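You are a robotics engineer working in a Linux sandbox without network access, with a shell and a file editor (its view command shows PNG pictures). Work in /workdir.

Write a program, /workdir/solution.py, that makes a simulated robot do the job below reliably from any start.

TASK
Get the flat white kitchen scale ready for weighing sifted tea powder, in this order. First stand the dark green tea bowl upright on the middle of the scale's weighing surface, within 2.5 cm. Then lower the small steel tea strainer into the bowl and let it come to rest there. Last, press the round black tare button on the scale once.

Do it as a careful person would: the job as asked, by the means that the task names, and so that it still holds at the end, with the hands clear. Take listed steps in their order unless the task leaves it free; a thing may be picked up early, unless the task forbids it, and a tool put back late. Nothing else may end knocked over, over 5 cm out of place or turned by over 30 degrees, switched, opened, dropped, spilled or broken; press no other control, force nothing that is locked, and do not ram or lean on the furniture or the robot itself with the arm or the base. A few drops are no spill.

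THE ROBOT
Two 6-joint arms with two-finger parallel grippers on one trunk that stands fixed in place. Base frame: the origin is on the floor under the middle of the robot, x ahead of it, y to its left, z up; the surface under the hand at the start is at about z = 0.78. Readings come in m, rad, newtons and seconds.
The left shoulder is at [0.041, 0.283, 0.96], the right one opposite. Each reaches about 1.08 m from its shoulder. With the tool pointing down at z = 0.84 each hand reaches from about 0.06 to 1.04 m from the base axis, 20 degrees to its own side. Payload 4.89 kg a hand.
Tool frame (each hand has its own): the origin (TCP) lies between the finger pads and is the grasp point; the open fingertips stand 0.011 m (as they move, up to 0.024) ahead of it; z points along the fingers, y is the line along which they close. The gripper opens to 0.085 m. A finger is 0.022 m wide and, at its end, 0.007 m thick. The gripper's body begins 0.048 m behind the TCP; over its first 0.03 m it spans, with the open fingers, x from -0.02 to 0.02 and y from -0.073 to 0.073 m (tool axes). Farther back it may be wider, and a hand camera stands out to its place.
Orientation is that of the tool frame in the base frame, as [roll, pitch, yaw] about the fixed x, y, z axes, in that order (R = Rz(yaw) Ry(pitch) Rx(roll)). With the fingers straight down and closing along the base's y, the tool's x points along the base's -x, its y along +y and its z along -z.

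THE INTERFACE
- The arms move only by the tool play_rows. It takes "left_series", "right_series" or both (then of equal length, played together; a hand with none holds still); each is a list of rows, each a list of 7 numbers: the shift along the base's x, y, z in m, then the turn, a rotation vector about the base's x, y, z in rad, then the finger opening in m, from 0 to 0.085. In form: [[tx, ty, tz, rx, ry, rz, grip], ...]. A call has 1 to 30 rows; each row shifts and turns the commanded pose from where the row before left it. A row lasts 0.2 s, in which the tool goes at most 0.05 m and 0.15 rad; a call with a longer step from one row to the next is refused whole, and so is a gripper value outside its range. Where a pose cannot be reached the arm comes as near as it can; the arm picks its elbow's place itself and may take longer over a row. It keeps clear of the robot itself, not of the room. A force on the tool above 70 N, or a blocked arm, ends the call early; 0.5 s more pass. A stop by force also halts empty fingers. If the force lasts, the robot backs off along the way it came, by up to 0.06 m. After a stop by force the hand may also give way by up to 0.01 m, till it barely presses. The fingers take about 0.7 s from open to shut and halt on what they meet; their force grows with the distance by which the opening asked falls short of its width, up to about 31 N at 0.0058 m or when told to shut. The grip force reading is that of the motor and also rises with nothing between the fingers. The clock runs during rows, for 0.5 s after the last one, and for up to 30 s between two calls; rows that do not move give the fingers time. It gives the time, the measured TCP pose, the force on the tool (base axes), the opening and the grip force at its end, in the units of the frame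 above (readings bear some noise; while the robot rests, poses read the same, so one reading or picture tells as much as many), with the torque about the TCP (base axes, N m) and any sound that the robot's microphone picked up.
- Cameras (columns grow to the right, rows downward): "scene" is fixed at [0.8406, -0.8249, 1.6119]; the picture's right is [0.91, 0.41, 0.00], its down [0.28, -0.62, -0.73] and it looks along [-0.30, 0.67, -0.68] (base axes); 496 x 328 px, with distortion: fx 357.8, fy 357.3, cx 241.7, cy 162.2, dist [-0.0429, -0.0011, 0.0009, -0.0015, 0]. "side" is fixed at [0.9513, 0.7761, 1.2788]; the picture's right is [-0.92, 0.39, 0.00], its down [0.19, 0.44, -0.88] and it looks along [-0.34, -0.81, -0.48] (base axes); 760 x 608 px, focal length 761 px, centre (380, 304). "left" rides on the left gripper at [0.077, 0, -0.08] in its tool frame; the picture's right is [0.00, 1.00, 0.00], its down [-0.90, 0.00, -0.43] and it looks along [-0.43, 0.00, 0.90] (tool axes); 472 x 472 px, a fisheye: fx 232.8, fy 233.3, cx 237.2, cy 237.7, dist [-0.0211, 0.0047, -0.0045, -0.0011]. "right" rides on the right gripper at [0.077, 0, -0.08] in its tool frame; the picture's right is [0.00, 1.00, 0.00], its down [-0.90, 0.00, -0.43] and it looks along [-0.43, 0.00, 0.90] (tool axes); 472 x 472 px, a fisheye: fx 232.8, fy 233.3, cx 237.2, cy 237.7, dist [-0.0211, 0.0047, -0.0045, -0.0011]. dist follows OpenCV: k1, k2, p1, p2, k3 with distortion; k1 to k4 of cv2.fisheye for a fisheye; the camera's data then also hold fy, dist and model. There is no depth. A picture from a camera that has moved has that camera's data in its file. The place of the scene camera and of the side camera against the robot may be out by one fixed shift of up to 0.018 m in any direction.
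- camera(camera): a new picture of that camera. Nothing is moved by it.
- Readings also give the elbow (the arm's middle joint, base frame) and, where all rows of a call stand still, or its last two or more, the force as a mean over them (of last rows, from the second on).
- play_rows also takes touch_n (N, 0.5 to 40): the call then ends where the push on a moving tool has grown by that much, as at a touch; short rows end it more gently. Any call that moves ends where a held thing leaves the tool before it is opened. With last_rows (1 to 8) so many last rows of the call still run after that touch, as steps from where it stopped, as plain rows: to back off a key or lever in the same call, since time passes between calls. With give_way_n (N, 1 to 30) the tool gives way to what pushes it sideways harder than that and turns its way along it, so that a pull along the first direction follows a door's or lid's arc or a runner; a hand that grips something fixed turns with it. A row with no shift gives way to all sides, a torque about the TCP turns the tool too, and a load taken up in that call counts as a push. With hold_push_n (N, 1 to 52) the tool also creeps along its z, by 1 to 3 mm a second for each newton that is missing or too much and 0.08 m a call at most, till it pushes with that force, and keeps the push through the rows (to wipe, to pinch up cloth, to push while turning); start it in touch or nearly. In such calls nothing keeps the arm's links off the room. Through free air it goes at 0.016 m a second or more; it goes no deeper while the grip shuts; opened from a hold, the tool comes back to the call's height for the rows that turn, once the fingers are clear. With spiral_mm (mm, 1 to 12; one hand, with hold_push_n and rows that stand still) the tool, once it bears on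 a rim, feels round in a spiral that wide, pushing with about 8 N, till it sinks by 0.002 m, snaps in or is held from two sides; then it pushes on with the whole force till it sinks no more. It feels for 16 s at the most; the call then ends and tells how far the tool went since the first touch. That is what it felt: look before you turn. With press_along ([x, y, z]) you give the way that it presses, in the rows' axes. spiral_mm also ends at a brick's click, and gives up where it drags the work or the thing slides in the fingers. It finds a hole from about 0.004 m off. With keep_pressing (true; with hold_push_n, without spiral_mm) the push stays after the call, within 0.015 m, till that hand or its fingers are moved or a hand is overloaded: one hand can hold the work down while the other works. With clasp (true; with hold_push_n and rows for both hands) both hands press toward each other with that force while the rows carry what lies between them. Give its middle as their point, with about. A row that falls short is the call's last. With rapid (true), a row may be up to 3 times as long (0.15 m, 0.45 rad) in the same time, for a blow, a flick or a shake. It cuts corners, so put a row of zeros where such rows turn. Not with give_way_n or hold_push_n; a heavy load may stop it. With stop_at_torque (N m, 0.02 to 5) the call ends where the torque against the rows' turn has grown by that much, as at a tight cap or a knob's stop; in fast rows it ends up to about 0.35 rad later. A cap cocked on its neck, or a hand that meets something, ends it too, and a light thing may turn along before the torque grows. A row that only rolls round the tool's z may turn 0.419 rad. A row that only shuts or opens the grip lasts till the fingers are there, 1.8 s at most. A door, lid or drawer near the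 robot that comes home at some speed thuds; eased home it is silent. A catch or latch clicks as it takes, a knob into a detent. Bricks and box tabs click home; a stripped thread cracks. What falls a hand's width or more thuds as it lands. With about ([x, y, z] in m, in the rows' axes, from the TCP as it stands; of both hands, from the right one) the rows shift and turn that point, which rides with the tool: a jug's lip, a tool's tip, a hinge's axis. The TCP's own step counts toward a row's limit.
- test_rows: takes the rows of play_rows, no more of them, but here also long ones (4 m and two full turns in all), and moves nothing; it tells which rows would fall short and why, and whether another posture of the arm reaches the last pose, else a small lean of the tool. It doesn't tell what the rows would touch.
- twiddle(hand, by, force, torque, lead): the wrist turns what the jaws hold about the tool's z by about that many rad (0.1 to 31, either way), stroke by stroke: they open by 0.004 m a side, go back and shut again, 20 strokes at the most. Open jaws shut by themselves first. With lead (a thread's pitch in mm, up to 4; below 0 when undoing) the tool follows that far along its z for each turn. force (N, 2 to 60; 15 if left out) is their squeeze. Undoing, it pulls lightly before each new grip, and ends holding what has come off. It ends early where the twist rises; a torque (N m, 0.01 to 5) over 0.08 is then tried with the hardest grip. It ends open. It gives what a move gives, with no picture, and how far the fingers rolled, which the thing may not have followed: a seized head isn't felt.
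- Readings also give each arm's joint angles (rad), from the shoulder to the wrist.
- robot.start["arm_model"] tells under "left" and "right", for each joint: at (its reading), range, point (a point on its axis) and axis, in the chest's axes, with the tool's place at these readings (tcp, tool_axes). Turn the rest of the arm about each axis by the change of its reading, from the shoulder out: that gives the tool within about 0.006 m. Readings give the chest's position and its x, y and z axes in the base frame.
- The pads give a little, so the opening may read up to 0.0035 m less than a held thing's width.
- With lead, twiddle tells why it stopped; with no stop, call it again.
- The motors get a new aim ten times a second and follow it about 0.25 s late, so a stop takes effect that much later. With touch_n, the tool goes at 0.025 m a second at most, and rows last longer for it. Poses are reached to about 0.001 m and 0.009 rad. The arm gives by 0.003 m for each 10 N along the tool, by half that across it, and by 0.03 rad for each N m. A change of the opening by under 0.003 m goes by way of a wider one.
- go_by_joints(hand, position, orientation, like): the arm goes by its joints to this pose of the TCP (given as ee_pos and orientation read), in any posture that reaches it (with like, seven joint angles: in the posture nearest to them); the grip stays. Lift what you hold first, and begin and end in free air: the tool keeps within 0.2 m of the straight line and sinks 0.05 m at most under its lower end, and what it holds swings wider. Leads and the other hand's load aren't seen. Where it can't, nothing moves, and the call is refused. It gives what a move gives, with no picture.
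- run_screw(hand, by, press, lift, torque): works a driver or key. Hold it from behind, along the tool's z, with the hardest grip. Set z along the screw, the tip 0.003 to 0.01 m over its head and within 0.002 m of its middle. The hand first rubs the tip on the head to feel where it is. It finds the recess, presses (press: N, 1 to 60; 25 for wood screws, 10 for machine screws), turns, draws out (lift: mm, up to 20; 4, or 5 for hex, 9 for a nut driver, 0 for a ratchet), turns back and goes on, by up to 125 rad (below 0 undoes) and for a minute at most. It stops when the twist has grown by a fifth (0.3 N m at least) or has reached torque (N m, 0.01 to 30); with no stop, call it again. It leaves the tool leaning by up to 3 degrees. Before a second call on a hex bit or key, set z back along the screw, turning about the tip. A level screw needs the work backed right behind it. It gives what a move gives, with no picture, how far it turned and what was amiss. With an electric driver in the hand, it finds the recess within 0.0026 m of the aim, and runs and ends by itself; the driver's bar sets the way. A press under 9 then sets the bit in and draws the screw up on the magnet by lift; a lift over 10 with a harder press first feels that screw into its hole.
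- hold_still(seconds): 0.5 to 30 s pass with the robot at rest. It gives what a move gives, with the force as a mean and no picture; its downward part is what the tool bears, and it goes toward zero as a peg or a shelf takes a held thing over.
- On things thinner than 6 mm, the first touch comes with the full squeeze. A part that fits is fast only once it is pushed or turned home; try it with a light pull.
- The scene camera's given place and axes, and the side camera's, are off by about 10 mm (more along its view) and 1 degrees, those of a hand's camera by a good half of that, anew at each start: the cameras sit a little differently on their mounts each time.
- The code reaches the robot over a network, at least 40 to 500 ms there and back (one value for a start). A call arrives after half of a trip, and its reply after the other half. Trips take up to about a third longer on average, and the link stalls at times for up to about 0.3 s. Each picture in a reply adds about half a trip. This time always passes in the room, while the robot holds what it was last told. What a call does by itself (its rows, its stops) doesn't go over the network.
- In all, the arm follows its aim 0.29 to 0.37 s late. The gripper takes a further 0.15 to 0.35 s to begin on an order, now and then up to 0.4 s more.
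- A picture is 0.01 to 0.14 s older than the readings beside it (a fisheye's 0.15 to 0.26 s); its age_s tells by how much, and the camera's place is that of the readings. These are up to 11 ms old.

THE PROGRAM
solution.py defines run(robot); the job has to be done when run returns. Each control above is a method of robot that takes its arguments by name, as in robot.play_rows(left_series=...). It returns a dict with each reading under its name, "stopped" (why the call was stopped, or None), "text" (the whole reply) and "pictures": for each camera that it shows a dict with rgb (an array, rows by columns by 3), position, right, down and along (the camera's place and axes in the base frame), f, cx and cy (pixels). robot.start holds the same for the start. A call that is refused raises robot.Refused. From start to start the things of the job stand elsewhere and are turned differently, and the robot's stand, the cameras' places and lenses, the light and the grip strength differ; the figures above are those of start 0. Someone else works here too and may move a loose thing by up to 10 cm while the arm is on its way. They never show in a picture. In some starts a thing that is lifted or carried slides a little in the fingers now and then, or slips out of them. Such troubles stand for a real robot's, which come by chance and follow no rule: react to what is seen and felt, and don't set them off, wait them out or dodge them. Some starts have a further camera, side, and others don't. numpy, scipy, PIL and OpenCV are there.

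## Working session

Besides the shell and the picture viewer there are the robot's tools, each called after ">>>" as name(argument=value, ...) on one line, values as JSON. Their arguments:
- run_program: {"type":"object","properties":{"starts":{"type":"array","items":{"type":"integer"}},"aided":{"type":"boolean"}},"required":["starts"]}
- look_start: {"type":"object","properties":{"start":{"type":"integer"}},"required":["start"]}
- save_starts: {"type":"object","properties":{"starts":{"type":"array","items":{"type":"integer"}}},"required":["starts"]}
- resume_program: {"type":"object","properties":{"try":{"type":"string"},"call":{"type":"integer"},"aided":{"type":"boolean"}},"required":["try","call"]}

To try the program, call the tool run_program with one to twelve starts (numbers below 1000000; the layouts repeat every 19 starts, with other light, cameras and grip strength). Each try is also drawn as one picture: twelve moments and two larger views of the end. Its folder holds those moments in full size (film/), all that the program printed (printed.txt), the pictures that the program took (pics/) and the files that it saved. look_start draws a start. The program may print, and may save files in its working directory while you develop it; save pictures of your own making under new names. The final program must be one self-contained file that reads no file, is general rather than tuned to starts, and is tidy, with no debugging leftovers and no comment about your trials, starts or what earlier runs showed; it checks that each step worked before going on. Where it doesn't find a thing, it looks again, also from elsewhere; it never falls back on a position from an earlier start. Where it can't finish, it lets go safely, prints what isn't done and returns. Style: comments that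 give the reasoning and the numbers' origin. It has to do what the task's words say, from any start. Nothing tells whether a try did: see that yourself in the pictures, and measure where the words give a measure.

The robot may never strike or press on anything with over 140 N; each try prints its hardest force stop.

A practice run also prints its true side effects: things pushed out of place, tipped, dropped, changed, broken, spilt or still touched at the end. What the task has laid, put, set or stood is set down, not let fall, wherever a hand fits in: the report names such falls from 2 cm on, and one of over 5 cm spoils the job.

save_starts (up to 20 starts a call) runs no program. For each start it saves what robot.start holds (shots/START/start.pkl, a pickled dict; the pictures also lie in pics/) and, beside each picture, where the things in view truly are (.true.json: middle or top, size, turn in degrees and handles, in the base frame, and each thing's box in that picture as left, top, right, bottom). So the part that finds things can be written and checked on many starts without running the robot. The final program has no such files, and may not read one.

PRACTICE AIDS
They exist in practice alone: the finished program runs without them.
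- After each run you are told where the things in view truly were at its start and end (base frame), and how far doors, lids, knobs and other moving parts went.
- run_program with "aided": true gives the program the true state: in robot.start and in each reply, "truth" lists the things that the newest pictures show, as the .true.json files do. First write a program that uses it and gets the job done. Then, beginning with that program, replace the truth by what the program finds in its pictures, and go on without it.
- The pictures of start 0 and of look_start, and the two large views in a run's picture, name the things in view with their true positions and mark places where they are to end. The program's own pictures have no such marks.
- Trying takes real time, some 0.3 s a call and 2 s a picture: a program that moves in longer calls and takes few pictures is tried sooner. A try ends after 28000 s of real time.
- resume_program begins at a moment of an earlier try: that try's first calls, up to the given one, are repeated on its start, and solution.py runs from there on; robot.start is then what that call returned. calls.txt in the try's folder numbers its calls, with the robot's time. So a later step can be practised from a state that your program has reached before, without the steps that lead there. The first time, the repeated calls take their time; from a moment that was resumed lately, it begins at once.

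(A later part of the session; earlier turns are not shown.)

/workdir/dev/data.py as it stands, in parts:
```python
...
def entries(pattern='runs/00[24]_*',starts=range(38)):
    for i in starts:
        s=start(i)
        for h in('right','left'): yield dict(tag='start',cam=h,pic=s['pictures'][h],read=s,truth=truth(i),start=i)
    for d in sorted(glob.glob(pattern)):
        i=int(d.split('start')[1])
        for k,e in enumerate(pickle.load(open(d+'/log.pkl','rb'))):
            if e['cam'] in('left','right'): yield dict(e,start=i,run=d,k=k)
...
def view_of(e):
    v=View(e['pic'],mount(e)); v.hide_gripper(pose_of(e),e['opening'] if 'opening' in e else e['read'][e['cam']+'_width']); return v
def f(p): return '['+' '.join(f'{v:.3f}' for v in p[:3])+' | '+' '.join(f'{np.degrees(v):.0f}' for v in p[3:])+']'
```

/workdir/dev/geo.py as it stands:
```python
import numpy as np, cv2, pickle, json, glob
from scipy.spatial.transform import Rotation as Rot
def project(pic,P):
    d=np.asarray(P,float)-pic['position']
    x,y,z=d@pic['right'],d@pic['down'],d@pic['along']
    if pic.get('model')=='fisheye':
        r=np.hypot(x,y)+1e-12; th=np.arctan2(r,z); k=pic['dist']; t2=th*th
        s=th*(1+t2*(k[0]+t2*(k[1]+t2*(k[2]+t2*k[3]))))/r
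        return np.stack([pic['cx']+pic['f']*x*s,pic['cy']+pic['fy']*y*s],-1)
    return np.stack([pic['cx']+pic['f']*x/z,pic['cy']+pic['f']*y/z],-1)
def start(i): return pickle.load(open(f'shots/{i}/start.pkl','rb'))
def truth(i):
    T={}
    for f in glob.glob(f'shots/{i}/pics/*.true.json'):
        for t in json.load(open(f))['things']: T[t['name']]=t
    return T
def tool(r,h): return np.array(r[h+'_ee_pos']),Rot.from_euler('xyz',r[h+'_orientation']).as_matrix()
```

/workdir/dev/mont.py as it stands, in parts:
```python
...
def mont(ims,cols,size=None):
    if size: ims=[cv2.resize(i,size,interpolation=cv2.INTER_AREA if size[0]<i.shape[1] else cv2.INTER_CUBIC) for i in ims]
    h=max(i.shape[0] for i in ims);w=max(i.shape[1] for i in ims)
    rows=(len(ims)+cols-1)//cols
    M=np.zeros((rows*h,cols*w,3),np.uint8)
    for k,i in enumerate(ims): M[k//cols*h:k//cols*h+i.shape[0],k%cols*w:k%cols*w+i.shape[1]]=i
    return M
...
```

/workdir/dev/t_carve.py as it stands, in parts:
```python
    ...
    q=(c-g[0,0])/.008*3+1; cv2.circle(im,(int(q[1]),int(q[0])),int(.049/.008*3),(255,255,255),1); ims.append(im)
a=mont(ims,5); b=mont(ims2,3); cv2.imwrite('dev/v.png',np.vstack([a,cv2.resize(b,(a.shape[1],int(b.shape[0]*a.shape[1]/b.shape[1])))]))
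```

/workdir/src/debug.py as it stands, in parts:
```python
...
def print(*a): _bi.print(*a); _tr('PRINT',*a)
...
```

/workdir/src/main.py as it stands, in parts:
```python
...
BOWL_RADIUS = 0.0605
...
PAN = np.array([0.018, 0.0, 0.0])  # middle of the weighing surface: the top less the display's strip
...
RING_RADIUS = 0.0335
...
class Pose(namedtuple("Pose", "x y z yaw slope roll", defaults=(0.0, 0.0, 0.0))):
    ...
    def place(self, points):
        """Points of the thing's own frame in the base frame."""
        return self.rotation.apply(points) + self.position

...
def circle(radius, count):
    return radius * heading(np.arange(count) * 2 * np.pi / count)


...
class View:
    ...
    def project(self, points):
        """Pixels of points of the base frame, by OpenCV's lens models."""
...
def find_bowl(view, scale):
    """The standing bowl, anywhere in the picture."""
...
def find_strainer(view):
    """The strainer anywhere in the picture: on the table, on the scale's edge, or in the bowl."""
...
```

```bash
cd /workdir && sed -n 420,1000p src/main.py
```

```text
    white = view.light - 3 * np.abs(view.redness)

    def outline(margin):  # without the rounded corners
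        length, width = SCALE_HALF
        return np.array([(side * (length + margin), y * width, 0) for side in (1, -1) for y in np.linspace(-0.8, 0.8, 10)]
                        + [(x * length, side * (width + margin), 0) for side in (1, -1) for x in np.linspace(-0.85, 0.85, 13)])

    def score(poses, margin):
        (inner, seen_in), (outer, seen_out) = (view.read(place_all(poses, outline(m)), white, view.usable)
                                               for m in (-margin, margin))
        edge = seen_mean(np.tanh((inner - outer) / 0.8), seen_in * seen_out)
        return 0.75 * edge + 0.25 * button_score(view, poses)

    rough = climb(lambda poses: score(poses, 0.006), [guess], [0.006, 0.006, 0, 0.05, 0, 0])
    return climb(lambda poses: score(poses, 0.003), [rough.pose], [0.002, 0.002, 0, 0.02, 0, 0])


def button_score(view, scale_poses):
    (button, seen), (beside, _) = (view.read(place_all(scale_poses, BUTTON + circle(radius, 16)), view.light, view.usable)
                                   for radius in (0.007, 0.014))
    return seen_mean(np.tanh((beside - button) / 0.7), seen)


def find_scale(view):
    """The scale anywhere in the picture, at any turn."""
    step = 0.005
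    grid = level_grid(at_height(view.position, SCALE_Z), 0.55, step)
    redness, light, usable = view.read(grid, view.redness, view.light, view.usable)
    pale = np.where((redness < 0.85 * View.WOOD_REDNESS) & (light > View.BRIGHT), usable, -usable)
    cells = level_grid(np.zeros(3), 0.16, step)
    matches = []
    for yaw in np.radians(np.arange(0, 180, 6)):
        beyond = (np.abs(cells @ Rotation.from_euler("z", yaw).as_matrix())[..., :2] - SCALE_HALF).max(-1)
        inside, border = (beyond < 0) & (beyond > -0.03), (beyond >= 0) & (beyond < 0.02)
        match = cv2.filter2D(pale, -1, inside / inside.sum() - border / border.sum(), borderType=cv2.BORDER_CONSTANT)
        matches.append((match.max(), *peaks(match, grid, 1, 3)[0], yaw))
    _, x, y, z, yaw = max(matches)
    return max(fit_scale(view, Pose(x, y, z, yaw - turn)) for turn in (0, np.pi))


def display_shows_zero(view, scale):
    """A lone zero with its unit fills under half of the display; three digits fill most of it."""
    spots = np.array([[(x, y, 0) for y in np.linspace(-1, 1, 80) * DISPLAY_HALF[1]]
                      for x in np.linspace(-1, 1, 24) * DISPLAY_HALF[0]])
    light, = view.read((spots + DISPLAY) @ scale.rotation.as_matrix().T + scale.position, view.light)
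    # Strokes are thin, which tells them from shadows.
    strokes = cv2.morphologyEx(light, cv2.MORPH_BLACKHAT, np.ones((9, 9), np.uint8))
    inked = np.flatnonzero((strokes > max(0.15, 0.5 * strokes.max())).sum(0) >= 2)
    return len(inked) > 0 and inked[-1] - inked[0] < 0.5 * light.shape[1]


def find_stack(views, centre):
    """Foot of the stack of clear cups near centre, or None.

    It is the one upright column that looks finely ribbed, and milky near its foot, from all sides.
    """
    grid = level_grid(at_height(centre, TABLE_Z), 0.32, 0.008)
    column = np.concatenate([z * UP + circle(min(0.02 + 0.2 * z, 0.044), 8) for z in np.linspace(0.02, 0.19, 9)])
    foot = np.concatenate([z * UP + circle(0.022 + 0.1 * z, 8) for z in np.linspace(0, 0.08, 4)])
    disc = cv2.getStructuringElement(cv2.MORPH_ELLIPSE, (7, 7))
    scores = 1.0
    for view in views:
        # Closing then opening differs from the reverse order on fine patterns, but not on edges.
        grey = blur(np.log(view.rgb[..., 1:].mean(-1) + 40), 0.5)
        upper, lower = (cv2.morphologyEx(cv2.morphologyEx(grey, first, disc), second, disc) for first, second
                        in ((cv2.MORPH_CLOSE, cv2.MORPH_OPEN), (cv2.MORPH_OPEN, cv2.MORPH_CLOSE)))
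        ribbed = np.tanh(np.maximum(upper - lower, 0) / 0.06)
        wood = (view.redness > View.WOOD_REDNESS) * (view.light > View.DARK) * view.usable
        wood_warmth = (blur(view.warmth * wood, 40) + 1e-6) / (blur(wood, 40) + 1e-6)
        milky = np.clip((1 - view.warmth / wood_warmth) / 0.35, 0, 1) * np.clip((view.light - View.DARK) / 0.4, 0, 1)
        for points, image, usual in ((column, ribbed, 0.25), (foot, milky, 0.4)):
            # Where a view shows little of the column, it counts as an ordinary part of the room.
            values, seen = view.read(grid[:, :, None] + points, image, view.usable)
            scores = scores * ((values * seen).mean(-1) + usual / 8) / (seen.mean(-1) + 1 / 8)
    # Twice what an ordinary part of the room scores.
    return peaks(scores, grid, 1, 3)[0] if scores.max() ** (1 / len(views)) > 0.2 else None


# ---------------------------------------------------------------------------------------------
# One arm
# ---------------------------------------------------------------------------------------------

class Arm:
    # Lengths of a row of 0.2 s; the robot allows 0.05 m and 0.15 rad.
    BRISK, CARRYING, FEELING = 0.04, 0.02, 0.003
    TURN = 0.13
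    MOST_ROWS = 30

    def __init__(self, robot, side):
        self.robot, self.side = robot, side
        self.axis = np.array(robot.start["arm_model"][side]["point"][0])  # of the first joint
        self.grip = OPEN
        self.mount_score, self.mount_error = SURE, np.zeros(6)
        self.note(robot.start, np.pi)  # the wrist's range is centred on a yaw of about pi
        self.home = self.pose
        self.first_view = self.view_of(robot.start)

    def note(self, reply, yaw_near):
        roll, pitch, yaw = reply[f"{self.side}_orientation"]
        self.pose = Pose(*reply[f"{self.side}_ee_pos"], nearest_turn(yaw, yaw_near), -pitch, nearest_turn(roll - np.pi, 0))
        self.opening = reply[f"{self.side}_width"]
        return reply

    def view_of(self, reply):
        picture = reply["pictures"][self.side]
        if self.opening > OPEN - 0.001 and self.mount_score < 0.9:  # until the pads have shown clearly
            score, error = find_mount_error(picture, self.pose)
            if score > self.mount_score:
                self.mount_score, self.mount_error = score, error
        view = View(picture, self.mount_error)
        view.hide_gripper(self.pose, self.opening)
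        return view

    def look(self):
        return self.view_of(self.robot.camera(camera=self.side))

    @property
    def holding(self):
        """Empty fingers shut to 0; the bowl's wall, the thinnest thing held, is 5 mm thick."""
        return self.grip == SHUT and self.opening > 0.002

    def route(self, waypoints, step):
        """Poses from here through the waypoints, a row apart, with half rows to start and stop."""
        poses = np.array([self.pose, *waypoints])
        legs = np.diff(poses, axis=0)
        rows = np.maximum(np.linalg.norm(legs[:, :3], axis=1) / step, np.abs(legs[:, 3:]).sum(1) / self.TURN)
        reached = np.r_[0, np.cumsum(rows + 1e-6)]
        pace = np.r_[0, 0.5, np.ones(int(reached[-1])), 0.5]
        wanted = np.cumsum(pace) / pace.sum() * reached[-1]
        return [Pose(*pose) for pose in zip(*(np.interp(wanted, reached, column) for column in poses.T))]

    def series(self, poses):
        rows = [[*(after.position - before.position), *(after.rotation * before.rotation.inv()).as_rotvec(), self.grip]
                for before, after in zip(poses, poses[1:])]
        return {f"{self.side}_series": np.array(rows).tolist()}

    def play(self, poses, **options):
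        reply = self.robot.play_rows(**self.series(poses), **options)
        return self.note(reply, (poses[0].yaw + poses[-1].yaw) / 2)

    def can_reach(self, *waypoints):
        poses = self.route(waypoints, self.BRISK)
        picks = np.linspace(0, len(poses) - 1, min(len(poses), self.MOST_ROWS + 1)).round().astype(int)
        return "fall short" not in self.robot.test_rows(**self.series([poses[i] for i in picks]))["text"]

    def move(self, *waypoints, step=BRISK, touch_n=None):
        """Go through the waypoints. Tells whether a touch of touch_n ended the move early."""
        was_holding = self.holding
        poses = self.route(waypoints, step)
        for first in range(0, len(poses) - 1, self.MOST_ROWS):
            options = {"touch_n": touch_n} if touch_n else {}
            stopped = self.play(poses[first:first + self.MOST_ROWS + 1], **options)["stopped"]
            if was_holding and not self.holding:
                raise Setback("it slipped out of the fingers")
            if stopped and "left the tool" in stopped:
                # This stop can come before the fingers have closed up, or a call after that.
                self.set_grip(self.grip)
                if was_holding and not self.holding:
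                    raise Setback("it slipped out of the fingers")
                nearest = np.argmin([np.linalg.norm(np.subtract(pose, self.pose)) for pose in poses])
                return self.move(*poses[nearest:], step=step, touch_n=touch_n)
            if stopped and touch_n:
                return True
            if stopped:
                raise Setback(f"the arm was {stopped}")
        if np.linalg.norm(self.pose.position - waypoints[-1].position) > 0.008:  # it is usually within 0.002
            raise Setback("the arm fell short")
        return False

    def rise_to(self, z):
        if self.pose.z < z - 0.01:
            self.move(self.pose._replace(z=z))

    def travel(self, goal):
        """Take the empty hand to a pose: up over everything, across, and down."""
        if apart(self.pose, goal) < 2 * MOVED and abs(self.pose.yaw - goal.yaw) < 0.3:
            self.move(goal)
        else:
            self.move(*self.way_up(self.pose), *self.way_up(goal)[::-1], goal)

    def way_up(self, pose):
        """Straight up from a pose; a far hand draws in near the top, where its reach is less."""
        return [pose._replace(z=max(pose.z, TRAVEL_Z - 0.05)), self.within_reach(pose._replace(z=max(pose.z, TRAVEL_Z)))]

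    def within_reach(self, pose):
        outward = at_height(pose.position - self.axis, 0)
        return pose.shifted(-unit(outward) * max(0, np.linalg.norm(outward) - EASY_REACH))

    def look_down_on(self, point):
        """A picture from over everything. The camera looks toward the fingers, so it stays a
        little short of the point, which then lies clear of them near the picture's middle."""
        self.grip = OPEN
        self.travel(self.within_reach(Pose(point[0] + CAMERA_OUT / 2, point[1], TRAVEL_Z, np.pi)))
        return self.look()

        self.grip = opening
        self.play([self.pose] * 4)

    def upward_force(self):
        return self.note(self.robot.hold_still(seconds=0.5), self.pose.yaw)[f"{self.side}_mean force"][2]

    def lower_until_borne(self, depth):
        """Lower the held thing, by depth at most, until something else bears it."""
        bottom = self.pose.shifted(-depth * UP)
        hanging = self.upward_force()
        # 2.5 N is four times the force reading's noise. The hand gives way after a touch, so it
        # goes on by single millimetres (about 2.5 N each) to prove that the support is there.
        while self.pose.z > bottom.z and self.move(bottom, step=self.FEELING, touch_n=2.5):
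            for _ in range(4):
                if self.upward_force() - hanging > 1.0:
                    return
                self.move(self.pose.shifted(-0.001 * UP))
        raise Setback("nothing was felt under it")

    def release(self):
        """Open by 15 mm a side, which fits inside the bowl, and rise clear of the thing."""
        self.set_grip(min(OPEN, self.opening + 0.03))
        self.move(self.pose.shifted(0.06 * UP), step=self.CARRYING)

    def back_off(self):
        """After a mishap: set down what is still held, and rise clear."""
        if self.holding:
            self.move(self.pose._replace(z=TABLE_Z + TIPS_SHUT), step=self.FEELING, touch_n=2.5)
            self.release()
        self.rise_to(SCALE_Z + BOWL_HEIGHT + 0.08)


# ---------------------------------------------------------------------------------------------
# Plans for the hands
# ---------------------------------------------------------------------------------------------

def rim_grip(rim_middle, yaw, side):
    """The tool's pose that pinches a level bowl's wall, to the left (1) or right (-1) of yaw."""
    position = rim_middle + WALL_RADIUS * heading(yaw + side * np.pi / 2) + (TIPS_SHUT - RIM_BITE) * UP
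    return Pose(*position, yaw, 0, -side * WALL_FLARE)


def bowl_way(bowl, scale, yaw, detour):
    """Places and hand yaws that take the bowl over the pan, swinging out sideways by detour.

    It comes in over the scale's flank and keeps within the scale's length, to stay off what stands
    behind it. On that last leg the hand turns until its camera is over the display.
    """
    z = max(bowl.z + BOWL_LIFT - (floor_under(bowl, scale) - TABLE_Z), TABLE_Z + BOWL_HEIGHT + BOWL_LIFT)
    start, pan = at_height(bowl, z), at_height(scale.place(PAN), z)
    sideways = scale.rotation.inv().apply(start - pan)[1]
    beside = SCALE_HALF[1] + BOWL_RADIUS + 0.02
    places = [start]
    if abs(sideways) > beside:
        gate = at_height(scale.place([SCALE_HALF[0] - BOWL_RADIUS, np.sign(sideways) * beside, 0]), z)
        places += [0.7 * start + 0.3 * gate + detour * np.cross(UP, unit(gate - start)), gate]
    corners = [(*place, yaw) for place in places] + [(*pan, nearest_turn(scale.yaw + np.pi, np.pi))]
    return np.concatenate([np.linspace(one, other, 8) for one, other in zip(corners, corners[1:])])


def stack_clearance(tools, stack):
    """Least gap between the stack and the hand at these poses, seen from above as four discs:
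    the wrist, the two knuckles and the camera."""
    discs, radii = np.array([[0, 0, 0], [0, 0.045, 0], [0, -0.045, 0], [CAMERA_OUT, 0, 0]]), [0.05, 0.03, 0.03, 0.04]
    distances = np.linalg.norm((place_all(np.array(tools), discs) - stack)[..., :2], axis=-1)
    return (distances - radii).min() - STACK_RADIUS


def bowl_plans(view, bowl, scale, stack):
    """Ways to take the bowl to the pan, best first: (yaw, side, the tool's poses on the way)."""
    plans = []
    for yaw, side in product(np.radians(np.arange(60, 301, 15)), (1, -1)):
        # The outer finger needs room, and a bowl that slips swings toward the hand. So there
        # should be bare table on the gripped side, not a dish or the table's edge.
        fan = heading(yaw + side * np.pi / 2 + np.linspace(-0.5, 0.5, 7))
        redness, = view.read(at_height(bowl, TABLE_Z) + np.multiply.outer([0.085, 0.1, 0.115], fan), view.redness)
        grip_cost = 2 * np.mean(redness < View.WOOD_REDNESS) + 0.5 * abs(yaw - np.pi)
        options = []
        for detour in np.linspace(-0.12, 0.12, 13):
            way = bowl_way(bowl, scale, yaw, detour)
            tools = [rim_grip(row[:3], row[3], side) for row in way]
            cost = grip_cost + 4 * abs(detour)
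            if stack is not None:  # known to 15 mm; a gap under 40 mm outweighs all other costs
< truncated lines 280-282 >
....015:
                    continue
                cost += 100 * max(0, 0.04 - hand_gap) + 30 * np.maximum(0, 0.04 - bowl_gaps).sum()
            options.append((cost, yaw, side, tools))
        plans += sorted(options)[:1]
    return [plan[1:] for plan in sorted(plans)]


def handle_grip(strainer, yaw, slope, roll):
    """The tool's pose with the fingertips 12 mm past the handle, or 2.5 mm over the table."""
    tool = Pose(0, 0, 0, yaw, slope, roll)
    fingers = tool.tool_rotation.apply(UP)
    handle = strainer.place([-HANDLE_GRIP, 0, 0])
    # A leaning hand's lowest corner: the pads are 22 mm wide, and 32 mm across when they hold.
    corner = 0.011 * abs(np.sin(slope)) + 0.016 * abs(np.sin(roll))
    past = min(0.012, (handle[2] - TABLE_Z - 0.0025 - corner) / -fingers[2])
    return tool.shifted(handle + (past - TIPS_SHUT) * fingers)


def handle_grips(strainer, arm):
    """Grips on the handle, best first, all with the camera over the basket to watch it.

    Close to its shoulder the arm gets down to the table only if the wrist leans outward. Where
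    the wrist's range ends, the hand comes in a little askew and the pads turn the light handle.
    """
    outward = np.arctan2(*(strainer.place([-HANDLE_GRIP, 0, 0]) - arm.axis)[1::-1])
    choices = product(np.radians([0, 6, 11, 16, 21]), np.radians([0, 7, -7, 14, -14]), (0, 1, -1))
    for lean, askew, turns in sorted(choices, key=lambda choice: choice[0] + 2 * abs(choice[1])):
        yaw = nearest_turn(strainer.yaw, np.pi + outward) + askew + 2 * np.pi * turns
        if abs(yaw - np.pi - outward) < np.pi + 0.8:  # the wrist sits up to 0.8 rad off the arm's line
            yield handle_grip(strainer, yaw, -lean * np.cos(outward - yaw), -lean * np.sin(outward - yaw))


def drawn_back(tool, distance):
    return tool.shifted(-distance * tool.tool_rotation.apply(UP))


# ---------------------------------------------------------------------------------------------
# The job
# ---------------------------------------------------------------------------------------------

class Job:
    def __init__(self, robot):
        self.left, self.right = Arm(robot, "left"), Arm(robot, "right")
        self.scale = self.bowl = self.strainer = self.stack = None  # as last seen or held
        self.bowl_watch = None

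    def search(self, name, arm, find, last_place):
        """Look down on a thing: first where it was, then all over the arm's side of the table."""
        side = np.sign(arm.axis[1])
        posts = [(x, side * y) for x, y in product((0.42, 0.72), (0.08, 0.33, 0.58))]
        for post in [last_place, *sorted(posts, key=lambda post: apart(post, last_place))]:
            view = arm.look_down_on(post)
            fit = find(view)
            if fit.score > LIKELY and apart(fit.pose, post) > 0.12:  # seen too much from the side
                view = arm.look_down_on(fit.pose)
                fit = find(view)
            if fit.score > LIKELY:
                return fit.pose, view
        raise Unfinished(f"the {name} was not found")

    def repeat(self, name, arm, is_done, attempt):
        """Look, and try again, until a step's result is seen to hold."""
        for _ in range(ATTEMPTS):
            try:
                if is_done():
                    return
                attempt()
            except Setback as why:
                print(f"Trying the {name} again: {why}.")
                self.make_safe(arm)
        if not is_done():
            raise Unfinished(f"the {name} is not in place after {ATTEMPTS} attempts")

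    @staticmethod
    def make_safe(arm):
        for _ in range(2):  # the thing may yet slip out while it is being set down
            try:
                return arm.back_off()
            except Setback as why:
                print(f"While the {arm.side} hand backed off, {why}.")

    def update_scale(self, view):
        """Follow the scale, which is loose too. Tells whether it shows."""
        fit = fit_scale(view, self.scale)
        if fit.score < SURE + 0.15:  # moved along its length, it would still match on both flanks
            fit = max(fit, find_scale(view))
        if fit.score > SURE:
            self.scale = fit.pose
        return fit.score > SURE

    def bowl_offset(self):
        return apart(self.bowl, self.scale.place(PAN))

    def survey(self):
        """Find the scale, take first guesses at the rest, and make room for the left hand."""
        score, self.scale = find_scale(self.right.first_view)
        if score < SURE:
            self.scale, _ = self.search("scale", self.right, find_scale, self.right.home)
        score, bowl = find_bowl(self.left.first_view, self.scale)
        self.bowl = bowl if score > LIKELY else Pose(self.scale.x + 0.1, self.left.axis[1] - 0.1, TABLE_Z)
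        self.strainer = Pose(0.4, min(self.scale.y - 0.3, -0.33), TABLE_Z)  # amid the right arm's side
        score, strainer = find_strainer(self.right.look_down_on(self.strainer))
        if score > LIKELY:
            self.strainer = strainer

    # Step 1: the bowl

    def stand_bowl(self):
        self.repeat("bowl", self.left, self.bowl_is_on_pan, self.move_bowl)
        # The left hand waits to the side, from where its camera can tell if the bowl is disturbed.
        self.bowl_watch = find_bowl(self.left.look_down_on(self.bowl.position + [0, 0.33, 0]), self.scale)

    def bowl_is_on_pan(self):
        self.bowl, self.bowl_view = self.search("bowl", self.left, lambda view: find_bowl(view, self.scale), self.bowl)
        if floor_under(self.bowl, self.scale) == TABLE_Z:
            return False
        return self.update_scale(self.bowl_view) and self.bowl_offset() < PAN_AIM

    def move_bowl(self):
        arm = self.left
        stack = find_stack([self.left.first_view, self.right.first_view, self.bowl_view],
                           (self.bowl.position + self.scale.position) / 2)
        self.stack = self.stack if stack is None else stack
        for yaw, side, way in bowl_plans(self.bowl_view, self.bowl, self.scale, self.stack):
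            hover = rim_grip(self.bowl.position, yaw, side).shifted(0.08 * UP)
            if arm.can_reach(*arm.way_up(hover)[::-1], hover.shifted(-0.08 * UP), *way):
                break
        else:
            raise Unfinished("no free side of the bowl is in reach")
        arm.travel(hover)
        self.grip_bowl(yaw, side)
        try:
            arm.move(arm.pose._replace(z=way[0].z), step=Arm.CARRYING / 2)
            self.see_held_bowl(arm.look(), side)
            sag = max(0, way[0].z - self.bowl.z - 0.005)  # if it has slid down, the hand goes higher
            arm.move(*(tool.shifted(sag * UP) for tool in way), step=Arm.CARRYING)
            self.set_bowl_down(side)
        finally:  # whether set down or lost, it is to be looked for under the hand
            self.bowl = self.bowl_under_hand(side)

    def grip_bowl(self, yaw, side):
        arm = self.left
        view = arm.look()
        standing = find_bowl(view, self.scale)
        tilted = fit_bowl(view, standing.pose, loose=True)  # it may have come down on something's edge
        score, bowl = tilted if tilted.score > standing.score + 0.2 else standing
        moved = apart(bowl, self.bowl) > MOVED
        if score > SURE:
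            self.bowl = bowl
        if moved or score <= SURE:
            raise Setback("it is no longer where it was")
        to_wall = WALL_RADIUS * heading(yaw + side * np.pi / 2)
        grip = rim_grip(bowl.place(to_wall) - to_wall, yaw, side)
        arm.grip = 0.05  # 22 mm of play on each side, and the inner finger clears the curved bottom
        arm.move(grip.shifted((RIM_BITE + 0.015) * UP))
        if arm.move(grip, step=2 * Arm.FEELING, touch_n=5):
            raise Setback("a finger met something on the way down")
        arm.set_grip(SHUT)
        if not arm.holding:
            raise Setback("the fingers missed the rim")

    def bowl_under_hand(self, side):
        tool = self.left.pose
        return Pose(*(tool.position - rim_grip(np.zeros(3), tool.yaw, side).position))

    def see_held_bowl(self, view, side):
        self.bowl = self.bowl_under_hand(side)
        score, bowl = fit_bowl(view, self.bowl, loose=True)
        if score > SURE:
            self.bowl = bowl

    def set_bowl_down(self, side):
        """Bowl and scale show in one picture here, so the camera's error largely cancels."""
        arm = self.left
        view = arm.look()
        if not self.update_scale(view):
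            raise Setback("the scale does not show under it")
        self.see_held_bowl(view, side)
        middle = self.bowl.place(-BOWL_HEIGHT / 2 * UP)  # a tilted bowl rocks upright about here
        arm.move(arm.pose.shifted(at_height(self.scale.place(PAN) - middle, 0)), step=Arm.CARRYING)
        arm.lower_until_borne(arm.pose.z - (SCALE_Z + BOWL_HEIGHT) + 0.015)
        arm.release()

    def bowl_was_disturbed(self):
        if self.bowl_watch.score < LIKELY:
            return False
        return apart(find_bowl(self.left.look(), self.scale).pose, self.bowl_watch.pose) > PAN_LIMIT - PAN_AIM

    # Step 2: the strainer

    def seat_strainer(self):
        self.repeat("strainer", self.right, self.strainer_is_seated, self.move_strainer)

    def strainer_is_seated(self):
        self.strainer, view = self.search("strainer", self.right, find_strainer, self.strainer)
        if apart(self.strainer, self.bowl) > BOWL_RADIUS:
            return False
        self.update_scale(view)
        score, bowl = find_bowl(view, self.scale)
        if score > LIKELY:
            self.bowl = bowl
        return apart(self.strainer, self.bowl) < WALL_RADIUS - RING_RADIUS  # the whole ring is inside

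    def move_strainer(self):
        arm = self.right
        self.grip_strainer()
        self.held_at = arm.pose
        try:
            # Out of the bowl it has to rise past the rim; off the table 35 mm clears flat litter.
            in_bowl = apart(self.strainer, self.bowl) < BOWL_RADIUS + HANDLE_END
            arm.move(arm.pose.shifted((0.1 if in_bowl else 0.035) * UP), step=Arm.CARRYING / 2)
            self.see_held_strainer()
            self.carry_strainer()
            arm.lower_until_borne(self.strainer.z - (SCALE_Z + SEATED_HEIGHT) + 0.012)
        finally:
            self.follow_hand()
        arm.release()

    def grip_strainer(self):
        arm = self.right
        for grip in handle_grips(self.strainer, arm):
            hover = drawn_back(grip, 0.08)
            if arm.can_reach(*arm.way_up(hover)[::-1], hover, drawn_back(grip, -0.01)):  # with 10 mm to spare
                break
        else:
            raise Unfinished("the strainer's handle is out of reach")
        arm.travel(hover)
        view = arm.look()
        score, strainer = fit_strainer(view, [find_strainer(view).pose, self.strainer])
        turned = nearest_turn(strainer.yaw - self.strainer.yaw, 0)
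        moved = apart(strainer, self.strainer) > MOVED or abs(turned) > MOVED / HANDLE_END
        if score > LIKELY:
            self.strainer = strainer
        if moved or score <= LIKELY:
            raise Setback("it is no longer where it was")
        grip = handle_grip(strainer, grip.yaw + turned, grip.slope, grip.roll)
        arm.grip = 0.04  # 11 mm of play on each side of the handle
        arm.move(drawn_back(grip, 0.025))
        if arm.move(grip, step=Arm.FEELING, touch_n=3):
            if arm.pose.z > grip.z + 0.007:
                raise Setback("a finger met something on the way down")
            arm.move(arm.pose.shifted(0.002 * UP))  # off the table, as the tips advance when they shut
        arm.set_grip(SHUT)
        if not arm.holding:
            raise Setback("the fingers missed the handle")

    def follow_hand(self):
        self.strainer, self.held_at = self.strainer.carried(self.held_at, self.right.pose), self.right.pose

    def see_held_strainer(self):
        """Measure how the strainer sits in the fingers, between which it can slide and swivel."""
        self.follow_hand()
        tool = self.right.pose
        pads = Pose(*self.strainer.place([-HANDLE_GRIP, 0, 0]), *self.strainer[3:])
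        across = tool.rotation.apply([0, 1, 0])
        centred = pads.shifted(across * np.dot(tool.position - pads.position, across))
        askew = np.arcsin(np.dot(self.strainer.rotation.apply([1, 0, 0]), across))
        guesses = [self.strainer.carried(pads, centred.shifted(pads.rotation.apply([slide, 0, sink]))._replace(
                       yaw=pads.yaw - askew, slope=pads.slope + swivel))
                   for slide, sink, swivel in product(np.linspace(-0.021, 0.021, 15), (-0.004, 0, 0.004),
                                                      np.radians(np.arange(-30, 16, 3)))]
        score, strainer = fit_strainer(self.right.look(), [self.strainer, *guesses])
        if score > LIKELY:
            self.strainer = strainer

    def tool_for_seat(self, yaw, back, z):
        """The tool's pose that holds the strainer as it will lie, at height z, back from the bowl."""
        tool = self.right.pose
        # Leaning by more than 34 degrees, the hand would dip its camera down to the bowl's rim.
        slope = max(SEATED_SLOPE, self.strainer.slope - tool.slope - np.radians(34))
        # 5 mm past the middle the basket lies deepest, and its lug is still clear of the wall.
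        seat = Pose(*at_height(self.bowl.position + (0.005 - back) * heading(yaw), z), yaw, slope, 0)
        return tool.carried(self.strainer._replace(yaw=nearest_turn(self.strainer.yaw, tool.yaw)), seat)

    def carry_strainer(self):
        """Bring it in over the scale's right flank, so that it never passes over the button and
        its handle ends up out of the way of the press."""
        arm = self.right
        yaw = nearest_turn(2 * self.scale.yaw, 0) / 2 + np.pi / 2
        over_rim = self.bowl.z + BASKET_DEPTH + 0.02
        outside = BOWL_RADIUS + HANDLE_GRIP + 0.03  # where it can swing round clear of the bowl
        if apart(self.strainer, self.bowl) > outside:
            staged = self.tool_for_seat(yaw, outside, over_rim)
            arm.move(staged._replace(z=arm.pose.z, slope=arm.pose.slope, roll=arm.pose.roll), step=Arm.CARRYING)
            if self.bowl_was_disturbed():
                print("The bowl has been moved; it is put back first.")
                arm.move(arm.pose.shifted(-0.12 * heading(yaw)), step=Arm.CARRYING)
                self.stand_bowl()
            self.see_held_strainer()
            arm.move(self.tool_for_seat(yaw, outside - 0.05, over_rim), step=Arm.CARRYING)
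            self.see_held_strainer()
        for _ in range(3):  # until it is seen to hang over its seat
            arm.move(self.tool_for_seat(yaw, 0, over_rim), step=Arm.CARRYING)
            self.see_held_strainer()
            if apart(self.tool_for_seat(yaw, 0, over_rim), arm.pose) < 0.003:
                break

    # Step 3: the button
```

```bash
cd /workdir && sed -n 694,706p src/main.py; echo ......; sed -n 1000,1200p src/main.py; echo ------; cat src/debug.py; cat dev/mk.sh; cat dev/data.py; cat dev/t_find.py; cat dev/mont.py; ls runs
```

```text
        for detour in np.linspace(-0.12, 0.12, 13):
            way = bowl_way(bowl, scale, yaw, detour)
            tools = [rim_grip(row[:3], row[3], side) for row in way]
            cost = grip_cost + 4 * abs(detour)
            if stack is not None:  # known to 15 mm; a gap under 40 mm outweighs all other costs
                hand_gap = stack_clearance(tools, stack)
                bowl_gaps = np.linalg.norm(way[:, :2] - stack[:2], axis=1) - BOWL_RADIUS - STACK_RADIUS
                if hand_gap < 0.015:
                    continue
                cost += 100 * max(0, 0.04 - hand_gap) + 30 * np.maximum(0, 0.04 - bowl_gaps).sum()
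            options.append((cost, yaw, side, tools))
        plans += sorted(options)[:1]
    return [plan[1:] for plan in sorted(plans)]
......

    def press_tare(self):
        if self.bowl_offset() > PAN_LIMIT:
            raise Unfinished("the bowl has left the middle of the scale")
        # A further, firmer press follows only if there was no click and the weight still shows.
        for force in (6, 10, 15):
            self.look_at_button()
            clicked = self.push_button(force)
            zero = display_shows_zero(self.look_at_button(), self.scale)
            if clicked and not zero:
                print("The tare button clicked, but the display is not seen to show zero.")
            if clicked or zero:
                return
        raise Unfinished("the tare button does not respond")

    def look_at_button(self):
        """From 0.1 m over the button, with the camera on the side away from the bowl."""
        arm = self.right
        arm.grip = OPEN
        for _ in range(ATTEMPTS):
            button = self.scale.place(BUTTON)
            arm.travel(Pose(*(button + 0.1 * UP), nearest_turn(self.scale.yaw + np.pi, np.pi)))
            view = arm.look()
            score, scale = climb(lambda poses: button_score(view, poses), [self.scale], [0.003, 0.003, 0, 0, 0, 0])
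            if score > SURE + 0.2:  # a plain edge would give half
                self.scale = scale
                return view
            self.scale, _ = self.search("scale", arm, find_scale, self.scale)
        raise Unfinished("the tare button was not found")

    def push_button(self, force):
        """One stroke with shut fingers, 1 mm a row, that backs off in the same call."""
        arm = self.right
        arm.set_grip(SHUT)
        start = Pose(*(self.scale.place(BUTTON) + (TIPS_SHUT + 0.012) * UP), arm.pose.yaw)
        arm.move(start, step=Arm.CARRYING)
        depths = [*np.linspace(0, 0.022, 23), 0.012, 0.002]
        reply = arm.play([start.shifted(-depth * UP) for depth in depths], touch_n=force, last_rows=2)
        return "click" in str(reply.get("heard"))


def run(robot):
    job = Job(robot)
    steps = [("stand the bowl on the scale", job.stand_bowl), ("rest the strainer in the bowl", job.seat_strainer),
             ("press the tare button", job.press_tare)]
    try:
        job.survey()
        while steps:
            steps[0][1]()
            steps.pop(0)
        job.right.rise_to(TRAVEL_Z)
        print(f"Done: the bowl stands {1000 * job.bowl_offset():.0f} mm from the middle of the scale, "
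              "the strainer rests in it, and tare is pressed.")
    except (Unfinished, Setback, robot.Refused) as why:
        for arm in (job.left, job.right):
            job.make_safe(arm)
        print(f"Stopped, because {why}. Not done: {', '.join(name for name, _ in steps) or 'nothing'}.")
------


# ======== development hook ========
import pickle as _pk, builtins as _bi, sys as _sys
_LOG=[]; _T={}; _t=[0]
def _tr(*a): _bi.print(*a,file=open('trace.txt','a'))
def print(*a): _bi.print(*a); _tr('PRINT',*a)
def _f(p): return '['+' '.join(f'{v:.3f}' for v in p[:3])+' | '+' '.join(f'{np.degrees(v):.0f}' for v in p[3:])+']'
def _truth(rep):
    t=rep.get('truth') or []
    for x in (t['things'] if isinstance(t,dict) else t): _T[x['name']]=x
def _who():
    f=_sys._getframe(2); n=[]
    while f and len(n)<3:
        if f.f_code.co_name not in('play','move','look','w','<lambda>'): n.append(f.f_code.co_name)
        f=f.f_back
    return '<'.join(n[:2])
_note,_view=Arm.note,Arm.view_of
def _n(s,rep,y):
    r=_note(s,rep,y); h=s.side; _t[0]=rep['t']
    _tr(f"{rep['t']:6.1f} {h[0]} {_who()} {_f(s.pose)} w={s.opening} F={rep.get(h+'_mean force',rep[h+'_contact_force'])} T={rep[h+'_torque']}",(rep['stopped'] or '')[:75],rep.get('heard',''),*[rep[k] for k in rep if 'out of reach' in k])
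    return r
def _v(s,rep):
    v=_view(s,rep); _truth(rep)
    _LOG.append(dict(tag=_who(),cam=s.side,pic=rep['pictures'][s.side],mount=s.mount_error,pose=tuple(s.pose),opening=s.opening,truth=dict(_T),t=_t[0]))
    _tr('   look',len(_LOG)-1,s.side,round(s.mount_score,2),*[(n[4:],_T[n]['centre'],_T[n]['yaw'],_T[n]['tilt']) for n in('tea bowl','tea strainer') if n in _T])
    return v
Arm.note,Arm.view_of=_n,_v
_depth=[0]
def _wrap(name):
    fn=globals()[name]
    def w(*a,**k):
        _depth[0]+=1
        try: r=fn(*a,**k)
        finally: _depth[0]-=1
        if not _depth[0]:
            _tr('     ',name,f'{r.score:.2f} {_f(r.pose)}' if isinstance(r,Fit) else r)
            _LOG[-1].setdefault('fits',[]).append((name,(r.score,tuple(r.pose)) if isinstance(r,Fit) else r))
        return r
    globals()[name]=w
for _name in 'find_bowl fit_bowl find_strainer fit_strainer find_scale fit_scale find_stack display_shows_zero'.split(): _wrap(_name)
_run=run
def run(robot):
    try: _run(robot)
    finally: _pk.dump(_LOG,open('log.pkl','wb'))
cd /workdir; cat src/main.py src/debug.py > solution.py; python3 -c "import solution"
import sys,glob,pickle,os,re; sys.path[:0]=['dev','src']
from geo import start,truth; from mont import mont
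import numpy as np, cv2
import main as M
from main import *
def entries(pattern='runs/00[24]_*',starts=range(38)):
    for i in starts:
        s=start(i)
        for h in('right','left'): yield dict(tag='start',cam=h,pic=s['pictures'][h],read=s,truth=truth(i),start=i)
    for d in sorted(glob.glob(pattern)):
        i=int(d.split('start')[1])
        for k,e in enumerate(pickle.load(open(d+'/log.pkl','rb'))):
            if e['cam'] in('left','right'): yield dict(e,start=i,run=d,k=k)
_c=pickle.load(open('dev/mounts2.pkl','rb')) if os.path.exists('dev/mounts2.pkl') else {}
def toolpose(r,h):
    a,b,c=r[h+'_orientation']; return Pose(*r[h+'_ee_pos'],c,-b,a-np.pi)
def mount(e):
    if 'mount' in e: return e['mount']
    k=(e['start'],e['cam'])
    if k not in _c:
        s=start(k[0]); _c[k]=find_mount_error(s['pictures'][k[1]],toolpose(s,k[1]))[1]; pickle.dump(_c,open('dev/mounts2.pkl','wb'))
    return _c[k]
def pose_of(e): return Pose(*e['pose']) if 'pose' in e else toolpose(e['read'],e['cam'])
def view_of(e):
    v=View(e['pic'],mount(e)); v.hide_gripper(pose_of(e),e['opening'] if 'opening' in e else e['read'][e['cam']+'_width']); return v
def f(p): return '['+' '.join(f'{v:.3f}' for v in p[:3])+' | '+' '.join(f'{np.degrees(v):.0f}' for v in p[3:])+']'
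from data import *
import time,collections
R=collections.defaultdict(list); tm=collections.defaultdict(list)
for e in entries():
  T=e['truth']; tag=e['tag']; scale=Pose(*(np.array(T['kitchen scale pan']['top'])-PAN))
  if e['start'] in(0,1,4) and tag not in('start','over_st','st1','st2','over_bowl','near_bowl'): continue
  for what in sys.argv[1:]:
    key=(what,e['cam'],tag); t0=time.time(); yaw=0
    if what=='st' and e['cam']=='right' and tag in('over_st','st1','st2','end','lift_st','carry_st','over_st2'):
        v=view_of(e); t=T['tea strainer']; yaw=np.radians(t['yaw']); sl=np.radians(14-t['tilt']); c=Pose(*t['handles'][0],yaw,sl).place([.087,0,0])
        F=find_strainer(v) if tag in('over_st','st1','st2','end') else fit_strainer(v,[Pose(*c+[.002,-.002,.003],yaw,sl+.05)])
        if tag=='st2': F=fit_strainer(v,[F.pose])
    elif what=='bo' and tag in('start','over_bowl','near_bowl','left_pan','left_pan2','end','lift_bowl','over_pan') and key[1:]!=('right','start'):
        v=view_of(e); c=np.array(T['tea bowl']['centre'])+.027*UP; sl=0
        F=fit_bowl(v,Pose(*c+[.004,-.004,.004]),True) if tag in('lift_bowl','over_pan') else find_bowl(v,scale)
    elif what=='sc' and tag in('start','over_pan','left_pan2','end','btn1') and key[1:]!=('left','start'):
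        v=view_of(e); c=scale.position; sl=0; F=find_scale(v)
    elif what=='no' and tag in('over_st','st1','over_bowl','left_pan2'):
        v=view_of(e); F=find_bowl(v,scale) if e['cam']=='right' else find_strainer(v); c=F.pose.position; yaw=F.pose.yaw; sl=0
    elif what=='di' and tag in('btn1','btn2','btn4'):
        v=view_of(e); F=climb(lambda p:button_score(v,p),[scale],[.003,.003,0,0,0,0]); c=scale.position; sl=0
        if display_shows_zero(v,F.pose)!=(tag=='btn4'): print('DISPLAY',e['start'],tag)
    else: continue
    b=F.pose; tm[what].append(time.time()-t0)
    d=(b.position-c)*1000; dy=np.degrees(nearest_turn(b.yaw-yaw,0))
    if np.hypot(*d[:2])>20 or abs(dy)>5: print('BAD',e['start'],key,d.round(1),round(dy,1),round(F.score,2))
    else: R[key].append([*d,dy,np.degrees(b.slope-sl),np.degrees(b.roll),F.score])
for k,r in sorted(R.items()):
    r=np.array(r); print(*k,len(r),'mean',r[:,:6].mean(0).round(0),'max',abs(r[:,:6]).max(0).round(0),'score',r[:,6].min().round(2),r[:,6].max().round(2))
print({k:round(np.max(v),2) for k,v in tm.items()})
import pickle,sys,cv2,numpy as np
def mont(ims,cols,size=None):
    if size: ims=[cv2.resize(i,size,interpolation=cv2.INTER_AREA if size[0]<i.shape[1] else cv2.INTER_CUBIC) for i in ims]
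    h=max(i.shape[0] for i in ims);w=max(i.shape[1] for i in ims)
    rows=(len(ims)+cols-1)//cols
    M=np.zeros((rows*h,cols*w,3),np.uint8)
    for k,i in enumerate(ims): M[k//cols*h:k//cols*h+i.shape[0],k%cols*w:k%cols*w+i.shape[1]]=i
    return M
if __name__=='__main__':
    for cam,cols,size in(('scene',4,None),('side',4,(500,400))):
        ims=[]
        for i in range(19):
            s=pickle.load(open(f'shots/{i}/start.pkl','rb'))
            im=s['pictures'][cam]['rgb'][:,:,::-1].copy()
            print(i,cam,im.shape)
            cv2.putText(im,str(i),(5,25),0,1,(0,255,0),2); ims.append(im)
        cv2.imwrite(f'dev/m_{cam}.png',mont(ims,cols,size))
002_start5
004_start0
004_start1
004_start2
004_start3
004_start4
004_start6
004_start7
004_start8
005_start4
```

```bash
cd /workdir && cat > dev/t_fp.py <<'E'
from data import *
ims=[]
def draw(v,pts,im,c):
    for p in v.project(pts): cv2.circle(im,tuple(int(round(x)) for x in p),1,c,-1)
for e in entries(starts=[]):
    T=e['truth']; tag=e['tag']; scale=Pose(*(np.array(T['kitchen scale pan']['top'])-PAN))
    if tag not in('over_st','st1','over_bowl','left_pan2'): continue
    if e['start'] in(0,1,4) and tag=='left_pan2': continue
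    v=view_of(e); F=find_bowl(v,scale) if e['cam']=='right' else find_strainer(v)
    print(e['start'],tag,e['cam'],round(F.score,2),f(F.pose))
    if F.score>0.3:
        im=e['pic']['rgb'][:,:,::-1].copy()
        if e['cam']=='right': draw(v,F.pose.place(circle(BOWL_RADIUS,48)),im,(0,255,0))
        else: draw(v,F.pose.place(np.r_[circle(RING_RADIUS,36),np.linspace([-.05,0,0],[-.139,0,0],10)]),im,(0,255,0))
        cv2.putText(im,f"{e['start']} {tag} {F.score:.2f}",(5,20),0,.6,(0,255,255),2); ims.append(im)
cv2.imwrite('dev/v.png',mont(ims[:12],4,(400,400)))
E
python3 dev/t_fp.py
```

```text
5 over_st right 0.37 [0.635 -0.747 0.837 | 0 0 0]
5 over_bowl left 0.35 [0.893 0.201 0.843 | 105 -15 0]
5 left_pan2 left 0.32 [0.881 0.159 0.843 | 209 -15 0]
5 st1 right 0.23 [0.209 -0.456 0.837 | 0 0 0]
0 over_st right 0.39 [0.636 -0.801 0.837 | 0 0 0]
0 over_bowl left 0.3 [0.897 0.152 0.843 | 107 -15 0]
0 st1 right 0.39 [0.178 -0.367 0.837 | 0 0 0]
1 over_st right 0.48 [0.689 -0.758 0.837 | 0 0 0]
1 over_bowl left 0.34 [0.866 0.203 0.843 | 88 -15 0]
1 st1 right 0.22 [0.261 -0.300 0.837 | 0 0 0]
2 over_st right 0.48 [0.687 -0.703 0.837 | 0 0 0]
2 over_bowl left 0.33 [0.865 0.250 0.843 | 89 -15 0]
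2 left_pan2 left 0.31 [0.928 0.208 0.843 | 221 -15 0]
2 st1 right 0.15 [0.234 -0.121 0.837 | 0 0 0]
3 over_st right 0.22 [0.649 -0.842 0.837 | 0 0 0]
3 over_bowl left 0.3 [0.891 0.150 0.843 | 162 -15 0]
3 left_pan2 left 0.29 [0.880 0.111 0.843 | 218 -15 0]
3 st1 right 0.15 [0.370 -0.118 0.837 | 0 0 0]
4 over_st right 0.39 [0.632 -0.798 0.837 | 0 0 0]
4 over_bowl left 0.37 [0.805 0.150 0.843 | 84 -15 0]
4 st1 right 0.32 [0.180 -0.332 0.837 | 0 0 0]
6 over_st right 0.37 [0.633 -0.753 0.837 | 0 0 0]
6 over_bowl left 0.36 [0.819 0.198 0.843 | 87 -15 0]
6 left_pan2 left 0.35 [0.688 -0.033 0.833 | 92 21 0]
6 st1 right 0.23 [0.502 -0.046 0.837 | 0 0 0]
7 over_st right 0.55 [0.634 -0.698 0.837 | 0 0 0]
7 over_bowl left 0.37 [0.901 0.250 0.843 | 95 -15 0]
7 left_pan2 left 0.33 [0.695 0.019 0.815 | 88 14 0]
7 st1 right 0.22 [0.199 -0.316 0.837 | 0 0 0]
8 over_st right 0.41 [0.686 -0.748 0.837 | 0 0 0]
8 over_bowl left 0.33 [0.937 0.199 0.843 | 138 -15 0]
8 left_pan2 left 0.29 [0.932 0.162 0.843 | 214 -15 0]
8 st1 right 0.26 [0.507 -0.074 0.837 | 0 0 0]
```

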